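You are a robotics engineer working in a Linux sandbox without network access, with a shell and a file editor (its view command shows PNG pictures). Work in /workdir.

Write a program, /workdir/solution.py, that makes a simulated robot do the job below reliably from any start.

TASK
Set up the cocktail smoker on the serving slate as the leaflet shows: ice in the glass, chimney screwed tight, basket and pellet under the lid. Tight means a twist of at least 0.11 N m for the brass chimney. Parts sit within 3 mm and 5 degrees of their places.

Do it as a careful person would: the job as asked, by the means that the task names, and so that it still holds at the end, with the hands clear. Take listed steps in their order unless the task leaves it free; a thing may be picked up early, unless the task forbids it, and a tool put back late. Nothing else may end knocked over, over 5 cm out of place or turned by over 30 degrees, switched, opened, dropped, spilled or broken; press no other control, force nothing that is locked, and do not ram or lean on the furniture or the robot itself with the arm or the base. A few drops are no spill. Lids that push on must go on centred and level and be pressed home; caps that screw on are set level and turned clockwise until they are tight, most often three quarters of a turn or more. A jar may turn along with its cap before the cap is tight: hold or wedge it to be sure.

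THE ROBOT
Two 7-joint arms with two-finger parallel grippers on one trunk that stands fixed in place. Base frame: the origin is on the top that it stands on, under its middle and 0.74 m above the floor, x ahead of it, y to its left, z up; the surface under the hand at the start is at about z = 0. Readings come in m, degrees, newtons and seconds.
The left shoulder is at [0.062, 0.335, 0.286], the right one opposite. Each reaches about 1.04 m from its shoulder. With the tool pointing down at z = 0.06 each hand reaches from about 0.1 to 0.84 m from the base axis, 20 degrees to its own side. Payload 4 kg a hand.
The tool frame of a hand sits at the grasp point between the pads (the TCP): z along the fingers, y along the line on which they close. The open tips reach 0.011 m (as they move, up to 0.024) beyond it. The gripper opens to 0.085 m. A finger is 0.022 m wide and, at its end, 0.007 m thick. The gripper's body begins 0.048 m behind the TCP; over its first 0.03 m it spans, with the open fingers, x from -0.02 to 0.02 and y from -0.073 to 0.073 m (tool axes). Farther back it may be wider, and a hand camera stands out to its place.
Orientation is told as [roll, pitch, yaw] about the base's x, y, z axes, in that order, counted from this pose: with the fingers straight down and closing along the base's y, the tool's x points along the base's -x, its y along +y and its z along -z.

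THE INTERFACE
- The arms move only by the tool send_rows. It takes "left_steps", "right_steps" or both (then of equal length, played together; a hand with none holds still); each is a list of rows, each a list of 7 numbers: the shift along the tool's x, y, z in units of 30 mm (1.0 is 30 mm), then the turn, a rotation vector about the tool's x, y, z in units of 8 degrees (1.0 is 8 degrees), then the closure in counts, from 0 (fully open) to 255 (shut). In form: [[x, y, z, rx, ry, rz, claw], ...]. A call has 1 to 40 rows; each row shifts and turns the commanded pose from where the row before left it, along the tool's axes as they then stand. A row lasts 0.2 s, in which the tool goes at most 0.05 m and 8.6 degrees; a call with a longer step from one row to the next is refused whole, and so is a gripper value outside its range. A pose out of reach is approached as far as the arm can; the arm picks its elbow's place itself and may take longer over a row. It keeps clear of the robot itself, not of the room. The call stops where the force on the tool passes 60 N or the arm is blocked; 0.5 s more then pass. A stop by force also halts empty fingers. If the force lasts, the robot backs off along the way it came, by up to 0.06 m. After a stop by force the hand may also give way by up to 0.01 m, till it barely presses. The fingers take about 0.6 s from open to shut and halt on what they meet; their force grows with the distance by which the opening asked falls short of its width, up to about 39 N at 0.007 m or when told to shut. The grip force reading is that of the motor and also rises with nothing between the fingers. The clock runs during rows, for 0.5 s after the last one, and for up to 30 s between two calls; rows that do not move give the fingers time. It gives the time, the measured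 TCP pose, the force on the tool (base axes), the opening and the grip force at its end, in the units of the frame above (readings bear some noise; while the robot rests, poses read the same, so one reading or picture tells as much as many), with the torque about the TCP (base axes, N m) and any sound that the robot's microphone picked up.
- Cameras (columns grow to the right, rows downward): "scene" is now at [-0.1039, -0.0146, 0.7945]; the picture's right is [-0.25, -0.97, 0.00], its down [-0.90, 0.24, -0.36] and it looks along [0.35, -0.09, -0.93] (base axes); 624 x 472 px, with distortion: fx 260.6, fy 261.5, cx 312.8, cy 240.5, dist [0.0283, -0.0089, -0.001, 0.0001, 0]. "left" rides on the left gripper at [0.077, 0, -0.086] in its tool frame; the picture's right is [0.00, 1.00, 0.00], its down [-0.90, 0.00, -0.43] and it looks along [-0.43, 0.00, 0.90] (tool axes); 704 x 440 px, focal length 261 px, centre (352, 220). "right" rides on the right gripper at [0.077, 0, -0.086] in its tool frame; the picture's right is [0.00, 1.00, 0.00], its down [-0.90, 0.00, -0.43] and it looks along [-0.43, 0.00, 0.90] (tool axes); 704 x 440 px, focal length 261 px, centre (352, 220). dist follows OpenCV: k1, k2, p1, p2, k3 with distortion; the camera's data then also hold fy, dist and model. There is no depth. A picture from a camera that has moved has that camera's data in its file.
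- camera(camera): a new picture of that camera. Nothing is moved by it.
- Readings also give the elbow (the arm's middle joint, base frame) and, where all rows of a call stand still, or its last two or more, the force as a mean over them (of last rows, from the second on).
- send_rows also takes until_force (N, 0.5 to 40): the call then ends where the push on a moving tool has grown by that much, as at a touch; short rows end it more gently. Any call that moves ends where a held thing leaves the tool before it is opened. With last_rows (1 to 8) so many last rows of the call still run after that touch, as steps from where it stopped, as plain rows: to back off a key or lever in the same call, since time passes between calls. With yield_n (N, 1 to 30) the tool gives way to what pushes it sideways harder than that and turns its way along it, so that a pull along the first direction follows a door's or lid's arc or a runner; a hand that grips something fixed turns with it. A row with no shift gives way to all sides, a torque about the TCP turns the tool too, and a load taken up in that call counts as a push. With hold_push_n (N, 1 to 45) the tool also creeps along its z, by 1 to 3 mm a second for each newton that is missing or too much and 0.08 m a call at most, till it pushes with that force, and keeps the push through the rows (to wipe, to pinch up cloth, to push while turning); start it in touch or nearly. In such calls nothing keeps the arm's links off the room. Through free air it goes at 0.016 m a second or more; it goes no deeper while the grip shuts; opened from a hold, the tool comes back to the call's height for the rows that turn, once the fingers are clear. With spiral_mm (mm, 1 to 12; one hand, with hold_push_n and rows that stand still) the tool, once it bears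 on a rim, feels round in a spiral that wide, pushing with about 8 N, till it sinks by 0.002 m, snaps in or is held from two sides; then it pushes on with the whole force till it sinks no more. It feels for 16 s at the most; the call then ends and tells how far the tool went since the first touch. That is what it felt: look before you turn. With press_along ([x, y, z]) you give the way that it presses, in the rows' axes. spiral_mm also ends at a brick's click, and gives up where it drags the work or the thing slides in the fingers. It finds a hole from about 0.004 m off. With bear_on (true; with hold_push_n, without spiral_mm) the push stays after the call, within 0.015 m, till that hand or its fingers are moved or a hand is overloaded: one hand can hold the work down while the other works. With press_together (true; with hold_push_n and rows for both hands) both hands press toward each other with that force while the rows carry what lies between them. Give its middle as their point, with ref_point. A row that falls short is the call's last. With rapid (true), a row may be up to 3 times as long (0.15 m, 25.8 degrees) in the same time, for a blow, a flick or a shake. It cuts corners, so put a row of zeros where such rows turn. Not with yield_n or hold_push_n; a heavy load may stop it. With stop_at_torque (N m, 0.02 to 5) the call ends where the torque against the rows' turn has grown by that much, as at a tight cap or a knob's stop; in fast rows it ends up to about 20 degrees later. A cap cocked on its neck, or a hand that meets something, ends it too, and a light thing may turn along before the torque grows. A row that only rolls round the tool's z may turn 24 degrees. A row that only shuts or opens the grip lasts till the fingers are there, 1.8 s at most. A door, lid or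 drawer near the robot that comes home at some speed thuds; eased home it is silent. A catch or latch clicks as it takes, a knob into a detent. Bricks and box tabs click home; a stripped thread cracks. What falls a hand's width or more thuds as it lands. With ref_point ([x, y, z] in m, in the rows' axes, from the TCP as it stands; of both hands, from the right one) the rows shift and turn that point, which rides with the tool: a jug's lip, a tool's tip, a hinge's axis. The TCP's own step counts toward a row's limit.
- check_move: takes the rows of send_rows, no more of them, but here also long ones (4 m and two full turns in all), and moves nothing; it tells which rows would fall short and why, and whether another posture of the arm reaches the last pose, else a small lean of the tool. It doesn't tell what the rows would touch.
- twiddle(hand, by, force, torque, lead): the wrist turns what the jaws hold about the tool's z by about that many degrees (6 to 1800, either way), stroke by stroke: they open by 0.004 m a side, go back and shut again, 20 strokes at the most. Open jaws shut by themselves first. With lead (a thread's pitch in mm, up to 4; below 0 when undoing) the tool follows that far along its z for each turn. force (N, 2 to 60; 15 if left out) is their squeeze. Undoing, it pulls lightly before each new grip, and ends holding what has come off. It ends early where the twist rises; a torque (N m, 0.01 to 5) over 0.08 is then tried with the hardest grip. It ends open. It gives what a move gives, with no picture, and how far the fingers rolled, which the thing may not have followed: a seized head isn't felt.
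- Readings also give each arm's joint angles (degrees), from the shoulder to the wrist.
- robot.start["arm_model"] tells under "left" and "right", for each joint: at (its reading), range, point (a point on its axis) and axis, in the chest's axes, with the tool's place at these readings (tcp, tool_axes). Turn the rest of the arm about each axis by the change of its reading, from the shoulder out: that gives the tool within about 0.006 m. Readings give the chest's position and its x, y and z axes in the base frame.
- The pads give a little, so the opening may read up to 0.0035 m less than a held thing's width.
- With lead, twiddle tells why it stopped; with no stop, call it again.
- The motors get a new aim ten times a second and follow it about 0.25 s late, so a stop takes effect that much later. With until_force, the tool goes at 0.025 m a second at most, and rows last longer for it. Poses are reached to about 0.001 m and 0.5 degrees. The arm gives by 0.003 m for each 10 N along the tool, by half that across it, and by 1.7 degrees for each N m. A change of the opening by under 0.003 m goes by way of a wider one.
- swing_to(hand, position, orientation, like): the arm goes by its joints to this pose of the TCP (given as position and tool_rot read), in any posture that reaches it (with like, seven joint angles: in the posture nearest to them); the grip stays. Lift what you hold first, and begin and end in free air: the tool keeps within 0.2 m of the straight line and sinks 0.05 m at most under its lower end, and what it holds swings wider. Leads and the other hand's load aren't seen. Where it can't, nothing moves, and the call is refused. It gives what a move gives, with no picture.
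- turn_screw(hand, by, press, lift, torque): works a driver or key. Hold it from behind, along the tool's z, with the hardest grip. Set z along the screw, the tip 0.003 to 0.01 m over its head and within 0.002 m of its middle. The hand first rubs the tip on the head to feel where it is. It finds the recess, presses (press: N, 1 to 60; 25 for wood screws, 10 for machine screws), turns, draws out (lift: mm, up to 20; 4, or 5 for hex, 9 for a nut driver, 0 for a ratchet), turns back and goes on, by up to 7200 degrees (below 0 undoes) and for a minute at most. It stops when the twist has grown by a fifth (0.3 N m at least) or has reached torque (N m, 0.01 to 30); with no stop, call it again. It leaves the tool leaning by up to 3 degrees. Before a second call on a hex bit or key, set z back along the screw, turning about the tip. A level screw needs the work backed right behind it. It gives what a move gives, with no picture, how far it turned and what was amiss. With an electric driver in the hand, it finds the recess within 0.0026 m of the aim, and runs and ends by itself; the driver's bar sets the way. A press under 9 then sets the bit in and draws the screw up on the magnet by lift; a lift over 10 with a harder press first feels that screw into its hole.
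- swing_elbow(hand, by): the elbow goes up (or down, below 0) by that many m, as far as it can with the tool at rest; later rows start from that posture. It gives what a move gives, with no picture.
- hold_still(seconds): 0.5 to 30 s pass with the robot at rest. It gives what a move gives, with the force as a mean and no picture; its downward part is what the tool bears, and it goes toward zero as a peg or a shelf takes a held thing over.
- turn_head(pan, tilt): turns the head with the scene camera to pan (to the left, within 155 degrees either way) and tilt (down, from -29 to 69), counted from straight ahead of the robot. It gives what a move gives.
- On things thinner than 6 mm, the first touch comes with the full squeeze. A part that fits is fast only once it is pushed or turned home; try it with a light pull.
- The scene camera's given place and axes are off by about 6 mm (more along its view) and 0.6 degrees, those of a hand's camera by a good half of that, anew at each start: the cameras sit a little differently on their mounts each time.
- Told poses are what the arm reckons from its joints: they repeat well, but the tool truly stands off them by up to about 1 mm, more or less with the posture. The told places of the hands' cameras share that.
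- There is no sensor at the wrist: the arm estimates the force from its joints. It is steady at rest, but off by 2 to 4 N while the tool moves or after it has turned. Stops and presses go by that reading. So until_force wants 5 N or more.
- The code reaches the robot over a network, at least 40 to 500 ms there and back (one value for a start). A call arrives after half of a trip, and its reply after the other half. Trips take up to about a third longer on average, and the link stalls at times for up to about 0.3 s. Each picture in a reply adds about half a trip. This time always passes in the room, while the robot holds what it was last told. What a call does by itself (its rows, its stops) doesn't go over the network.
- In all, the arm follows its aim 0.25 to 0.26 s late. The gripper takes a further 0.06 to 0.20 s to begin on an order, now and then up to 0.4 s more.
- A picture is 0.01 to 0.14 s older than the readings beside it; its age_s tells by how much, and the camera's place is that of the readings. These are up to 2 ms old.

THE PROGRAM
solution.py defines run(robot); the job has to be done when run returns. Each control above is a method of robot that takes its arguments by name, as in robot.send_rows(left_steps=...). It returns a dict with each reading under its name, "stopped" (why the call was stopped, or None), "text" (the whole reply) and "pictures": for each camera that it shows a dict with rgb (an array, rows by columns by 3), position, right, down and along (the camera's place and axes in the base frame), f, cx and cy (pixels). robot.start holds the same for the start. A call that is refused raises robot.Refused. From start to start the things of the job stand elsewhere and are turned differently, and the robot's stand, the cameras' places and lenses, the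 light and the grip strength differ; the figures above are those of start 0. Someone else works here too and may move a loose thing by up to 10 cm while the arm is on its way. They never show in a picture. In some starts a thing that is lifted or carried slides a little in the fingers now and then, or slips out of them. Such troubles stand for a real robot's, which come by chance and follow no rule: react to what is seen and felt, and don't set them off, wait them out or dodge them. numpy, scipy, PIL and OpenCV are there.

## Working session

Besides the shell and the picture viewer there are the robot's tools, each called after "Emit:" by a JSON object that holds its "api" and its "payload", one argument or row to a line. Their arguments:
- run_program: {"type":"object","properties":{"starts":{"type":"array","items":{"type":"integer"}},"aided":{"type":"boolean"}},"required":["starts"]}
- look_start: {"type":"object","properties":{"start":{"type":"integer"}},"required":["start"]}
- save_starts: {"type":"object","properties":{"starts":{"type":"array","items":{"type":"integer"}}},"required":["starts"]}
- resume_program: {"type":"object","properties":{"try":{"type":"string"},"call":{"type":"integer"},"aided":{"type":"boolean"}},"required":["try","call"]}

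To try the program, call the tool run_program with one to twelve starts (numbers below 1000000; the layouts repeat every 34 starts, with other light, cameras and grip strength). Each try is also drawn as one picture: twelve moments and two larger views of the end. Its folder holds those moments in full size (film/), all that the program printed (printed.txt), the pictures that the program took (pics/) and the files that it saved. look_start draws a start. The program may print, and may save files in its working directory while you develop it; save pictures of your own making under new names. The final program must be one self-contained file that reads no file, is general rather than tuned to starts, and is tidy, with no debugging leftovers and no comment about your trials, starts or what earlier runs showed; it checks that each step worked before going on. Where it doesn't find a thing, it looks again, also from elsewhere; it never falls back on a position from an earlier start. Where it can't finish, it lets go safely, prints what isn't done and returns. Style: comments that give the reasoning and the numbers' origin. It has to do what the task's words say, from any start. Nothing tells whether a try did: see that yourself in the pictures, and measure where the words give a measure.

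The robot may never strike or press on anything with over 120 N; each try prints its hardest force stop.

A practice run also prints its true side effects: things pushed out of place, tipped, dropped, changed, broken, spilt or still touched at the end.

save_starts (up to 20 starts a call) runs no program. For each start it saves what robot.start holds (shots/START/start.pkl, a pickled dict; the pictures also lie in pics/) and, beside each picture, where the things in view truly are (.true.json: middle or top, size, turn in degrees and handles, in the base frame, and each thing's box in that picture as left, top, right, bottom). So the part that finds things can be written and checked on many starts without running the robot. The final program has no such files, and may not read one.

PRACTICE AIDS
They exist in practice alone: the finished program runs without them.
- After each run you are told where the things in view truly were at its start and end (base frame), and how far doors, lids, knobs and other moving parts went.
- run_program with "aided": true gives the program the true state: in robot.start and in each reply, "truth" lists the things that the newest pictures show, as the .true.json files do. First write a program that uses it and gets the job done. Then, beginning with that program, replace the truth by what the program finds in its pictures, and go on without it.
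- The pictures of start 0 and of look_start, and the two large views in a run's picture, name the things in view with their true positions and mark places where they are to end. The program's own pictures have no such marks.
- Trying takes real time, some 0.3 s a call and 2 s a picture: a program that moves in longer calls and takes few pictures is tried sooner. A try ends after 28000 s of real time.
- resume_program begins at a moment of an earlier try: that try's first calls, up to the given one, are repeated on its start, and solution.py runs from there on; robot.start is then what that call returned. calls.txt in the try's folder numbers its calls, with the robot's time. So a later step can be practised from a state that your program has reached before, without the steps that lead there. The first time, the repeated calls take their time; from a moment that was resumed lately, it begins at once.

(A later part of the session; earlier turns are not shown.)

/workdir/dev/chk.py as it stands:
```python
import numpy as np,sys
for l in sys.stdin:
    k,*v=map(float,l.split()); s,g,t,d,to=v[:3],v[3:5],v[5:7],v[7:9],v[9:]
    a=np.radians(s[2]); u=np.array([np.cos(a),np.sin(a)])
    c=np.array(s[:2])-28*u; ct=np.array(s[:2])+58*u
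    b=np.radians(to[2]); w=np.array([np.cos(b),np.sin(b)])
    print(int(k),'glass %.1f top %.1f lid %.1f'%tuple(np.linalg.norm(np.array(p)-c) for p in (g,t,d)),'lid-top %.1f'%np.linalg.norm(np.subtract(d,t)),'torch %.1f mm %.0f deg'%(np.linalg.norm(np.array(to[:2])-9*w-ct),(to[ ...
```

View /tmp/inner.png

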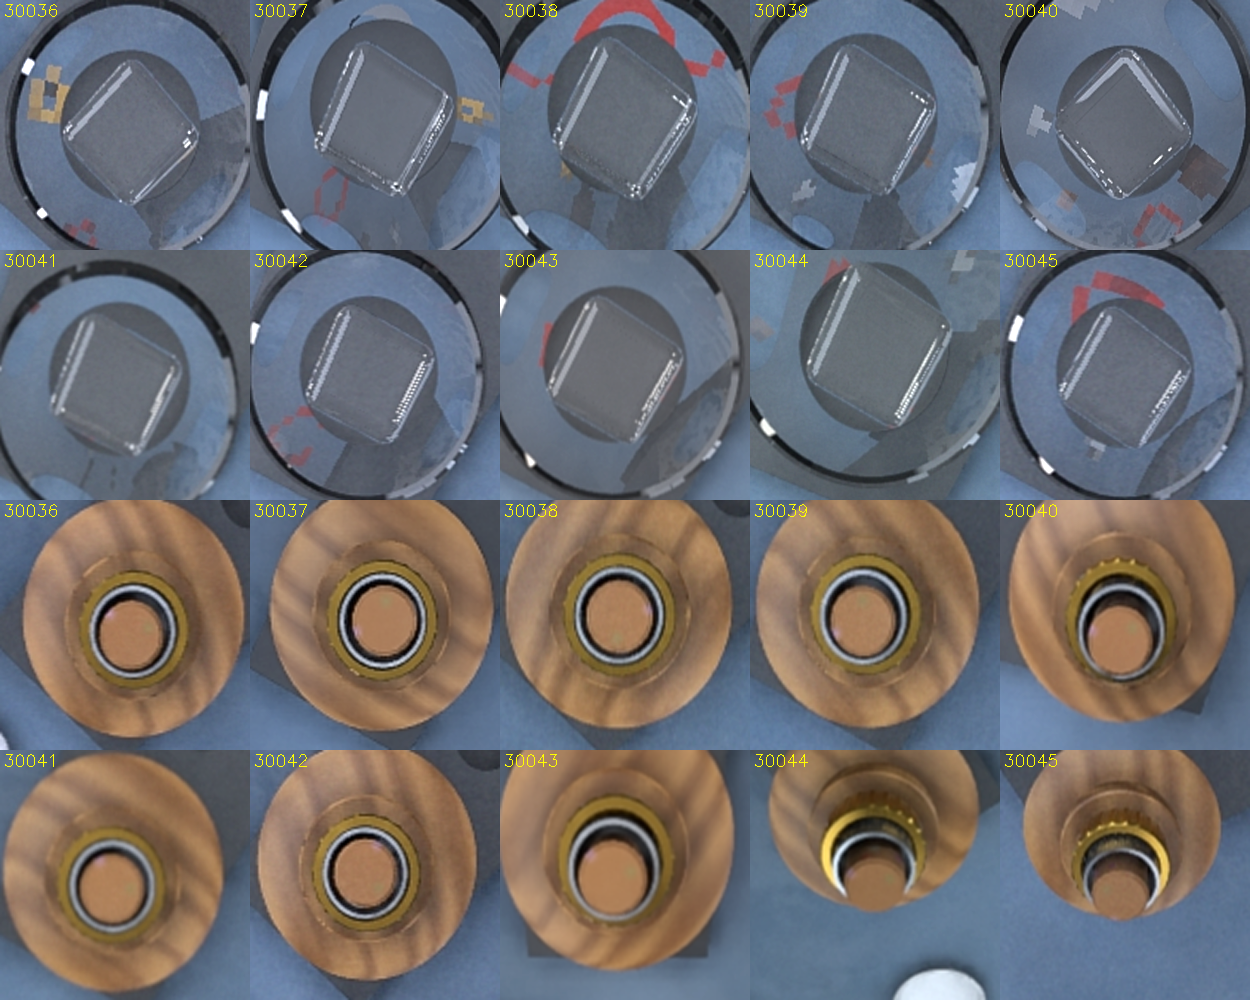

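Emit:
{"api": "run_program", "payload": {
  "starts": [30046,30047,30048,30049,30050,30051,30052,30053,30054,30055]
}}

```text
start 30046: the program ran to its end; ended at 1013 s after 557 calls; force stops 0; side effects: none; picture: runs/056_start30046/film.png
truly, at the start (base frame, m): serving slate middle [0.31, -0.075, 0.009], turned -90.0 degrees; rocks glass middle [0.229, 0.113, 0.042], turned 138.0 degrees; ice block middle [0.206, -0.184, 0.018], turned -49.0 degrees; rim seal middle [0.202, -0.048, 0.006], turned -85.0 degrees; smoke top middle [0.425, 0.045, 0.018], turned -90.0 degrees; mesh basket middle [0.253, -0.314, 0.012], turned 155.0 degrees; wood pellet middle [0.318, -0.241, 0.016], turned 164.0 degrees; snuffer lid middle [0.378, -0.289, 0.035], turned 2.0 degrees; bar torch middle [0.103, -0.006, 0.054], turned 25.0 degrees; brass chimney middle [0.129, -0.178, 0.014], turned 145.0 degrees; ice dish middle [0.33, 0.105, 0.005], turned -90.0 degrees; smoker leaflet middle [0.582, -0.081, 0.133], turned -90.0 degrees; thumb nut middle [0.34, 0.215, 0.01], turned -90.0 degrees; thumb nut middle [0.285, 0.215, 0.01], turned -90.0 degrees; button plate middle [0.425, 0.28, 0.014], turned -90.0 degrees; plate rest middle [0.425, 0.28, 0.006], turned -90.0 degrees
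truly, at the end (base frame, m): serving slate middle [0.31, -0.075, 0.009], turned -90.0 degrees; rocks glass middle [0.312, -0.046, 0.05], turned 91.0 degrees; smoke top middle [0.31, -0.048, 0.106], turned 99.0 degrees; snuffer lid middle [0.31, -0.047, 0.159], turned 1.0 degrees; bar torch middle [0.318, -0.133, 0.062], turned 0.0 degrees; valve holder middle [0.32, 0.645, 0.009], turned -90.0 degrees
smoke top: the smoke top is not found; looking again
The smoker is set up; its chimney took a twist of 0.16 N m.

start 30047: the program ran to its end; ended at 1217 s after 647 calls; force stops 0; side effects: none; picture: runs/056_start30047/film.png
truly, at the start (base frame, m): serving slate middle [0.358, -0.096, 0.009], turned -93.0 degrees; rocks glass middle [0.223, 0.106, 0.042], turned -73.0 degrees; ice block middle [0.234, -0.024, 0.018], turned -59.0 degrees; rim seal middle [0.144, -0.119, 0.006], turned 88.0 degrees; smoke top middle [0.475, -0.005, 0.018], turned -90.0 degrees; mesh basket middle [0.328, -0.381, 0.012], turned -137.0 degrees; wood pellet middle [0.184, -0.237, 0.016], turned -147.0 degrees; snuffer lid middle [0.467, -0.138, 0.035], turned 40.0 degrees; bar torch middle [0.28, -0.278, 0.054], turned -96.0 degrees; brass chimney middle [0.46, -0.297, 0.014], turned -38.0 degrees; ice dish middle [0.38, 0.055, 0.005], turned -90.0 degrees; thumb nut middle [0.39, 0.165, 0.01], turned -90.0 degrees; thumb nut middle [0.335, 0.165, 0.01], turned -90.0 degrees; smoker leaflet middle [0.629, -0.125, 0.133], turned -90.0 degrees; yellow button middle [0.273, 0.203, 0.007], turned -90.0 degrees; button plate middle [0.475, 0.23, 0.014], turned -90.0 degrees
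truly, at the end (base frame, m): serving slate middle [0.359, -0.096, 0.009], turned -93.0 degrees; rocks glass middle [0.361, -0.067, 0.05], turned -116.0 degrees; smoke top middle [0.361, -0.067, 0.106], turned -12.0 degrees; snuffer lid middle [0.36, -0.068, 0.159], turned 134.0 degrees; bar torch middle [0.364, -0.155, 0.062], turned -4.0 degrees
smoke top: the smoke top is not found; looking again
mesh basket: stopped in row 12 (right hand): the held thing left the tool; the commanded pose is now the measured one; looking again
The smoker is set up; its chimney took a twist of 0.20 N m.

start 30048: the program ran to its end; ended at 1121 s after 614 calls; force stops 0; side effects: none; picture: runs/056_start30048/film.png
truly, at the start (base frame, m): serving slate middle [0.281, -0.051, 0.009], turned -95.0 degrees; rocks glass middle [0.14, 0.107, 0.042], turned -91.0 degrees; ice block middle [0.244, 0.148, 0.018], turned 57.0 degrees; rim seal middle [0.248, -0.372, 0.006], turned 110.0 degrees; smoke top middle [0.425, 0.045, 0.018], turned -90.0 degrees; mesh basket middle [0.142, -0.046, 0.012], turned 63.0 degrees; wood pellet middle [0.139, 0.021, 0.016], turned -55.0 degrees; snuffer lid middle [0.398, -0.161, 0.035], turned -117.0 degrees; bar torch middle [0.278, -0.27, 0.054], turned 0.0 degrees; brass chimney middle [0.103, -0.183, 0.014], turned -115.0 degrees; smoker leaflet middle [0.58, -0.103, 0.133], turned -90.0 degrees; ice dish middle [0.33, 0.105, 0.005], turned -90.0 degrees; thumb nut middle [0.34, 0.215, 0.01], turned -90.0 degrees; button plate middle [0.425, 0.28, 0.014], turned -90.0 degrees; plate rest middle [0.425, 0.28, 0.006], turned -90.0 degrees; thumb nut middle [0.285, 0.215, 0.01], turned -90.0 degrees
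truly, at the end (base frame, m): serving slate middle [0.281, -0.051, 0.009], turned -95.0 degrees; rocks glass middle [0.285, -0.023, 0.05], turned -116.0 degrees; smoke top middle [0.283, -0.023, 0.106], turned -43.0 degrees; mesh basket middle [0.284, -0.022, 0.14], turned 67.0 degrees; wood pellet middle [0.283, -0.022, 0.147], turned -51.0 degrees; snuffer lid middle [0.283, -0.022, 0.159], turned -69.0 degrees; bar torch middle [0.284, -0.11, 0.062], turned -4.0 degrees; brass chimney middle [0.283, -0.023, 0.128], turned 35.0 degrees; valve holder middle [0.32, 0.645, 0.009], turned -90.0 degrees
brass chimney: the brass chimney is not where it was; looking again
The smoker is set up; its chimney took a twist of 0.27 N m.

start 30049: the program ran to its end; ended at 953 s after 518 calls; force stops 0; side effects: none; picture: runs/056_start30049/film.png
truly, at the start (base frame, m): serving slate middle [0.306, -0.204, 0.009], turned 89.0 degrees; rocks glass middle [0.247, -0.017, 0.042], turned 5.0 degrees; ice block middle [0.472, 0.038, 0.018], turned -62.0 degrees; rim seal middle [0.172, -0.197, 0.006], turned 14.0 degrees; smoke top middle [0.475, -0.055, 0.018], turned -90.0 degrees; mesh basket middle [0.187, -0.374, 0.012], turned -148.0 degrees; wood pellet middle [0.272, -0.373, 0.016], turned 3.0 degrees; snuffer lid middle [0.407, -0.179, 0.035], turned -98.0 degrees; bar torch middle [0.437, -0.324, 0.054], turned -34.0 degrees; brass chimney middle [0.183, -0.103, 0.014], turned 112.0 degrees; ice dish middle [0.38, 0.005, 0.005], turned -90.0 degrees; thumb nut middle [0.39, 0.115, 0.01], turned -90.0 degrees; thumb nut middle [0.335, 0.115, 0.01], turned -90.0 degrees; yellow button middle [0.273, 0.153, 0.007], turned -90.0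 degrees; button plate middle [0.475, 0.18, 0.014], turned -90.0 degrees; smoker leaflet middle [0.629, -0.175, 0.133], turned -90.0 degrees
truly, at the end (base frame, m): serving slate middle [0.306, -0.205, 0.009], turned 89.0 degrees; rocks glass middle [0.307, -0.233, 0.05], turned -4.0 degrees; smoke top middle [0.306, -0.232, 0.106], turned -2.0 degrees; snuffer lid middle [0.306, -0.232, 0.159], turned -158.0 degrees; bar torch middle [0.298, -0.146, 0.062], turned 179.0 degrees
The smoker is set up; its chimney took a twist of 0.19 N m.

start 30050: the program ran to its end; ended at 1201 s after 617 calls; force stops 0; side effects: none; picture: runs/056_start30050/film.png
truly, at the start (base frame, m): serving slate middle [0.26, -0.225, 0.009], turned -90.0 degrees; rocks glass middle [0.183, -0.014, 0.042], turned -102.0 degrees; ice block middle [0.372, -0.27, 0.018], turned 85.0 degrees; rim seal middle [0.113, -0.154, 0.006], turned -106.0 degrees; smoke top middle [0.375, -0.105, 0.018], turned -90.0 degrees; mesh basket middle [0.362, -0.433, 0.012], turned 171.0 degrees; wood pellet middle [0.392, -0.354, 0.016], turned -142.0 degrees; snuffer lid middle [0.164, -0.393, 0.035], turned -86.0 degrees; bar torch middle [0.253, -0.431, 0.054], turned 107.0 degrees; brass chimney middle [0.15, -0.261, 0.014], turned -134.0 degrees; ice dish middle [0.28, -0.045, 0.005], turned -90.0 degrees; thumb nut middle [0.29, 0.065, 0.01], turned -90.0 degrees; button plate middle [0.375, 0.13, 0.014], turned -90.0 degrees; thumb nut middle [0.235, 0.065, 0.01], turned -90.0 degrees; plate rest middle [0.375, 0.13, 0.006], turned -90.0 degrees; smoker leaflet middle [0.529, -0.225, 0.133], turned -90.0 degrees
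truly, at the end (base frame, m): serving slate middle [0.26, -0.225, 0.009], turned -90.0 degrees; rocks glass middle [0.261, -0.198, 0.05], turned -111.0 degrees; smoke top middle [0.261, -0.198, 0.106], turned -69.0 degrees; snuffer lid middle [0.261, -0.197, 0.159], turned -99.0 degrees; bar torch middle [0.268, -0.284, 0.062], turned 1.0 degrees
The smoker is set up; its chimney took a twist of 0.18 N m.

start 30051: the program ran to its end; ended at 1181 s after 560 calls; force stops 0; side effects: none; picture: runs/056_start30051/film.png
truly, at the start (base frame, m): serving slate middle [0.262, -0.001, 0.009], turned -89.0 degrees; rocks glass middle [0.097, 0.068, 0.042], turned 165.0 degrees; ice block middle [0.272, 0.208, 0.018], turned -136.0 degrees; rim seal middle [0.157, -0.194, 0.006], turned -115.0 degrees; smoke top middle [0.066, 0.201, 0.018], turned 50.0 degrees; mesh basket middle [0.159, -0.278, 0.012], turned 75.0 degrees; wood pellet middle [0.051, -0.115, 0.016], turned -109.0 degrees; snuffer lid middle [0.309, -0.171, 0.035], turned -51.0 degrees; bar torch middle [0.285, -0.264, 0.054], turned -109.0 degrees; brass chimney middle [0.158, -0.093, 0.014], turned 132.0 degrees; button plate middle [0.375, 0.33, 0.014], turned -90.0 degrees; smoker leaflet middle [0.524, -0.031, 0.133], turned -89.0 degrees; plate rest middle [0.375, 0.33, 0.006], turned -90.0 degrees; soda gun leaflet middle [0.529, 0.48, 0.133], turned -90.0 degrees; thumb nut middle [0.29, 0.265, 0.01], turned -90.0 degrees; ice dish middle [0.302, 0.161, 0.005], turned -77.0 degrees
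truly, at the end (base frame, m): serving slate middle [0.263, -0.002, 0.009], turned -89.0 degrees; rocks glass middle [0.263, 0.026, 0.05], turned 150.0 degrees; smoke top middle [0.262, 0.026, 0.106], turned 125.0 degrees; snuffer lid middle [0.263, 0.025, 0.159], turned -40.0 degrees; bar torch middle [0.273, -0.06, 0.062], turned 0.0 degrees; valve holder middle [0.27, 0.695, 0.009], turned -90.0 degrees
The smoker is set up; its chimney took a twist of 0.28 N m.

start 30052: the program ran to its end; ended at 1167 s after 588 calls; force stops 0; side effects: none; picture: runs/056_start30052/film.png
truly, at the start (base frame, m): serving slate middle [0.31, -0.075, 0.009], turned -90.0 degrees; rocks glass middle [0.224, 0.118, 0.042], turned -72.0 degrees; ice block middle [0.438, 0.134, 0.018], turned -112.0 degrees; rim seal middle [0.187, -0.172, 0.006], turned 63.0 degrees; smoke top middle [0.425, 0.045, 0.018], turned -90.0 degrees; mesh basket middle [0.19, -0.074, 0.012], turned -101.0 degrees; wood pellet middle [0.389, -0.151, 0.016], turned -175.0 degrees; snuffer lid middle [0.372, -0.326, 0.035], turned -2.0 degrees; bar torch middle [0.405, -0.232, 0.054], turned 64.0 degrees; brass chimney middle [0.094, 0.029, 0.014], turned 156.0 degrees; smoker leaflet middle [0.579, -0.075, 0.133], turned -90.0 degrees; ice dish middle [0.33, 0.105, 0.005], turned -90.0 degrees; button plate middle [0.425, 0.28, 0.014], turned -90.0 degrees; plate rest middle [0.425, 0.28, 0.006], turned -90.0 degrees; thumb nut middle [0.34, 0.215, 0.01], turned -90.0 degrees; thumb nut middle [0.285, 0.215, 0.01], turned -90.0 degrees
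truly, at the end (base frame, m): serving slate middle [0.31, -0.075, 0.009], turned -90.0 degrees; rocks glass middle [0.309, -0.045, 0.05], turned -109.0 degrees; smoke top middle [0.311, -0.046, 0.106], turned 111.0 degrees; snuffer lid middle [0.31, -0.045, 0.159], turned 58.0 degrees; bar torch middle [0.32, -0.133, 0.062], turned 1.0 degrees; valve holder middle [0.32, 0.645, 0.009], turned -90.0 degrees
smoke top: stopped in row 3 (left hand): the held thing left the tool; the commanded pose is now the measured one; looking again
The smoker is set up; its chimney took a twist of 0.29 N m.

start 30053: the program ran to its end; ended at 1003 s after 517 calls; force stops 0; side effects: none; picture: runs/056_start30053/film.png
truly, at the start (base frame, m): serving slate middle [0.362, -0.131, 0.009], turned 86.0 degrees; rocks glass middle [0.206, 0.178, 0.042], turned 162.0 degrees; ice block middle [0.231, 0.023, 0.018], turned 155.0 degrees; rim seal middle [0.102, -0.073, 0.006], turned 134.0 degrees; smoke top middle [0.425, 0.045, 0.018], turned -90.0 degrees; mesh basket middle [0.234, -0.333, 0.012], turned -79.0 degrees; wood pellet middle [0.191, -0.216, 0.016], turned -168.0 degrees; snuffer lid middle [0.335, -0.315, 0.035], turned 34.0 degrees; bar torch middle [0.082, -0.185, 0.054], turned 48.0 degrees; brass chimney middle [0.249, -0.08, 0.014], turned 151.0 degrees; smoker leaflet middle [0.579, -0.075, 0.133], turned -90.0 degrees; ice dish middle [0.33, 0.105, 0.005], turned -90.0 degrees; thumb nut middle [0.34, 0.215, 0.01], turned -90.0 degrees; thumb nut middle [0.285, 0.215, 0.01], turned -90.0 degrees; button plate middle [0.425, 0.28, 0.014], turned -90.0 degrees; plate rest middle [0.425, 0.28, 0.006], turned -90.0 degrees
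truly, at the end (base frame, m): serving slate middle [0.362, -0.131, 0.009], turned 86.0 degrees; rocks glass middle [0.361, -0.16, 0.05], turned 104.0 degrees; smoke top middle [0.36, -0.159, 0.106], turned -21.0 degrees; snuffer lid middle [0.36, -0.159, 0.159], turned 49.0 degrees; bar torch middle [0.358, -0.073, 0.062], turned 176.0 degrees; valve holder middle [0.32, 0.645, 0.009], turned -90.0 degrees
The smoker is set up; its chimney took a twist of 0.27 N m.

start 30054: the program ran to its end; ended at 1174 s after 620 calls; force stops 0; side effects: none; picture: runs/056_start30054/film.png
truly, at the start (base frame, m): serving slate middle [0.256, -0.102, 0.009], turned -88.0 degrees; rocks glass middle [0.146, -0.029, 0.042], turned 170.0 degrees; ice block middle [0.192, 0.085, 0.018], turned 74.0 degrees; rim seal middle [0.123, -0.143, 0.006], turned -111.0 degrees; smoke top middle [0.371, -0.065, 0.018], turned -91.0 degrees; mesh basket middle [0.312, -0.309, 0.012], turned 162.0 degrees; wood pellet middle [0.209, -0.377, 0.016], turned 1.0 degrees; snuffer lid middle [0.006, -0.177, 0.035], turned -50.0 degrees; bar torch middle [0.375, -0.246, 0.054], turned -83.0 degrees; brass chimney middle [0.176, 0.153, 0.014], turned 91.0 degrees; smoker leaflet middle [0.53, -0.122, 0.133], turned -90.0 degrees; ice dish middle [0.28, 0.055, 0.005], turned -90.0 degrees; thumb nut middle [0.29, 0.165, 0.01], turned -90.0 degrees; thumb nut middle [0.235, 0.165, 0.01], turned -90.0 degrees; button plate middle [0.375, 0.23, 0.014], turned -90.0 degrees; plate rest middle [0.375, 0.23, 0.006], turned -90.0 degrees
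truly, at the end (base frame, m): serving slate middle [0.256, -0.102, 0.009], turned -88.0 degrees; rocks glass middle [0.256, -0.072, 0.05], turned 163.0 degrees; smoke top middle [0.255, -0.073, 0.106], turned -109.0 degrees; snuffer lid middle [0.255, -0.074, 0.159], turned -33.0 degrees; bar torch middle [0.267, -0.16, 0.062], turned 2.0 degrees; valve holder middle [0.27, 0.595, 0.009], turned -90.0 degrees
brass chimney: stopped in row 7 (right hand): the held thing left the tool; the commanded pose is now the measured one; looking again
snuffer lid: the snuffer lid is not where it was; looking again
The smoker is set up; its chimney took a twist of 0.31 N m.

start 30055: the program ran to its end; ended at 889 s after 522 calls; force stops 0; side effects: none; picture: runs/056_start30055/film.png
truly, at the start (base frame, m): serving slate middle [0.304, -0.061, 0.009], turned -91.0 degrees; rocks glass middle [0.419, -0.1, 0.042], turned -20.0 degrees; ice block middle [0.443, 0.141, 0.018], turned 169.0 degrees; rim seal middle [0.15, -0.032, 0.006], turned 128.0 degrees; smoke top middle [0.425, 0.045, 0.018], turned -90.0 degrees; mesh basket middle [0.218, -0.246, 0.012], turned -74.0 degrees; wood pellet middle [0.454, -0.301, 0.016], turned 66.0 degrees; snuffer lid middle [0.123, -0.192, 0.035], turned -165.0 degrees; bar torch middle [0.308, -0.237, 0.054], turned 85.0 degrees; brass chimney middle [0.249, -0.302, 0.014], turned 97.0 degrees; smoker leaflet middle [0.582, -0.021, 0.133], turned -90.0 degrees; ice dish middle [0.33, 0.105, 0.005], turned -90.0 degrees; thumb nut middle [0.34, 0.215, 0.01], turned -90.0 degrees; button plate middle [0.425, 0.28, 0.014], turned -90.0 degrees; plate rest middle [0.425, 0.28, 0.006], turned -90.0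 degrees; thumb nut middle [0.285, 0.215, 0.01], turned -90.0 degrees
truly, at the end (base frame, m): serving slate middle [0.304, -0.061, 0.009], turned -91.0 degrees; rocks glass middle [0.306, -0.033, 0.05], turned -43.0 degrees; smoke top middle [0.305, -0.033, 0.106], turned -18.0 degrees; snuffer lid middle [0.305, -0.033, 0.159], turned 132.0 degrees; bar torch middle [0.312, -0.119, 0.062], turned 0.0 degrees; valve holder middle [0.32, 0.645, 0.009], turned -90.0 degrees
The smoker is set up; its chimney took a twist of 0.29 N m.
```

```bash
cd /workdir; export OMP_NUM_THREADS=1; cat > /tmp/b.txt <<'E'
30046 310 -75 -90 312 -46 310 -48 310 -47 318 -133 0
30047 359 -96 -93 361 -67 361 -67 360 -68 364 -155 -4
30048 281 -51 -95 285 -23 283 -23 283 -22 284 -110 -4
30049 306 -205 89 307 -233 306 -232 306 -232 298 -146 179
30050 260 -225 -90 261 -198 261 -198 261 -197 268 -284 1
30051 263 -2 -89 263 26 262 26 263 25 273 -60 0
30052 310 -75 -90 309 -45 311 -46 310 -45 320 -133 1
30053 362 -131 86 361 -160 360 -159 360 -159 358 -73 176
30054 256 -102 -88 256 -72 255 -73 255 -74 267 -160 2
30055 304 -61 -91 306 -33 305 -33 305 -33 312 -119 0
E
python dev/chk.py < /tmp/b.txt; cut -d' ' -f1-4 /tmp/b.txt | python dev/inner.py; cmp solution.py dev/final_v3.py && echo clean; grep -nE "open\(|truth|pickle|import " solution.py
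```

```text
30046 glass 2.2 top 1.0 lid 0.0 lid-top 1.0 torch 1.0 mm 0 deg
30047 glass 1.2 top 1.2 lid 0.5 lid-top 1.4 torch 1.0 mm -1 deg
30048 glass 1.6 top 0.5 lid 1.2 lid-top 1.0 torch 1.1 mm 1 deg
30049 glass 1.5 top 1.1 lid 1.1 lid-top 0.0 torch 0.9 mm 0 deg
30050 glass 1.4 top 1.4 lid 1.0 lid-top 1.0 torch 1.5 mm 1 deg
30051 glass 0.5 top 0.5 lid 1.1 lid-top 1.4 torch 0.0 mm -1 deg
30052 glass 2.2 top 1.4 lid 2.0 lid-top 1.4 torch 1.0 mm 1 deg
30053 glass 1.4 top 0.1 lid 0.1 lid-top 0.0 torch 1.1 mm 0 deg
30054 glass 2.2 top 1.0 lid 0.0 lid-top 1.0 torch 0.3 mm 0 deg
30055 glass 1.5 top 0.5 lid 0.5 lid-top 0.0 torch 0.0 mm 1 deg
clean
7:from contextlib import suppress
8:from itertools import combinations, islice, product
10:import cv2
11:import numpy as np
12:from scipy import ndimage
13:from scipy.linalg import block_diag
14:from scipy.spatial.transform import Rotation
```

View /tmp/inner.png

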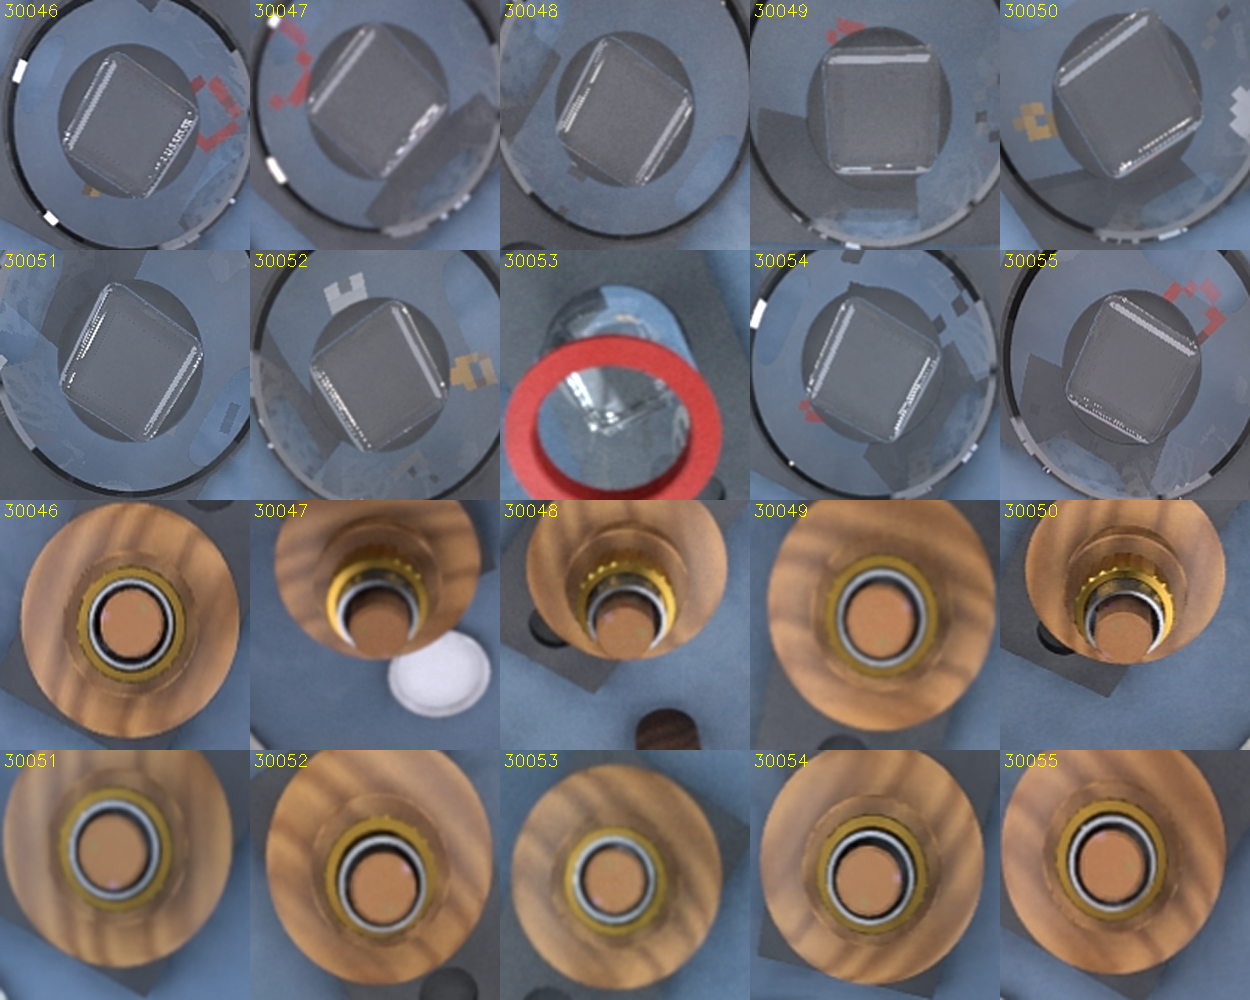

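```bash
cd /workdir; for d in runs/055_* runs/056_*; do cmp -s solution.py $d/solution.py && echo same || echo DIFFERENT $d; done | sort | uniq -c; cat runs/05[56]_*/printed.txt | sed -E 's/stopped in row [0-9]+ \([a-z]+ hand\): //; s/; the commanded.*//; s/; looking again//' | grep -v "is set up" | sort | uniq -c; grep -ho "twist of [0-9.]*" runs/05[56]_*/printed.txt | sort | sed -n '1p;$p'
```

```text
     20 same
      1 bar torch: the bar torch is not held as it should be
      1 brass chimney: the brass chimney is not where it was
      1 brass chimney: the held thing left the tool
      1 brass chimney: the snuffer lid is not where it was
      1 mesh basket: the held thing left the tool
      1 rocks glass: the rocks glass is not where it was
      3 smoke top: the held thing left the tool
      2 smoke top: the smoke top is not found
      1 snuffer lid: the snuffer lid is not where it was
twist of 0.16
twist of 0.31
```

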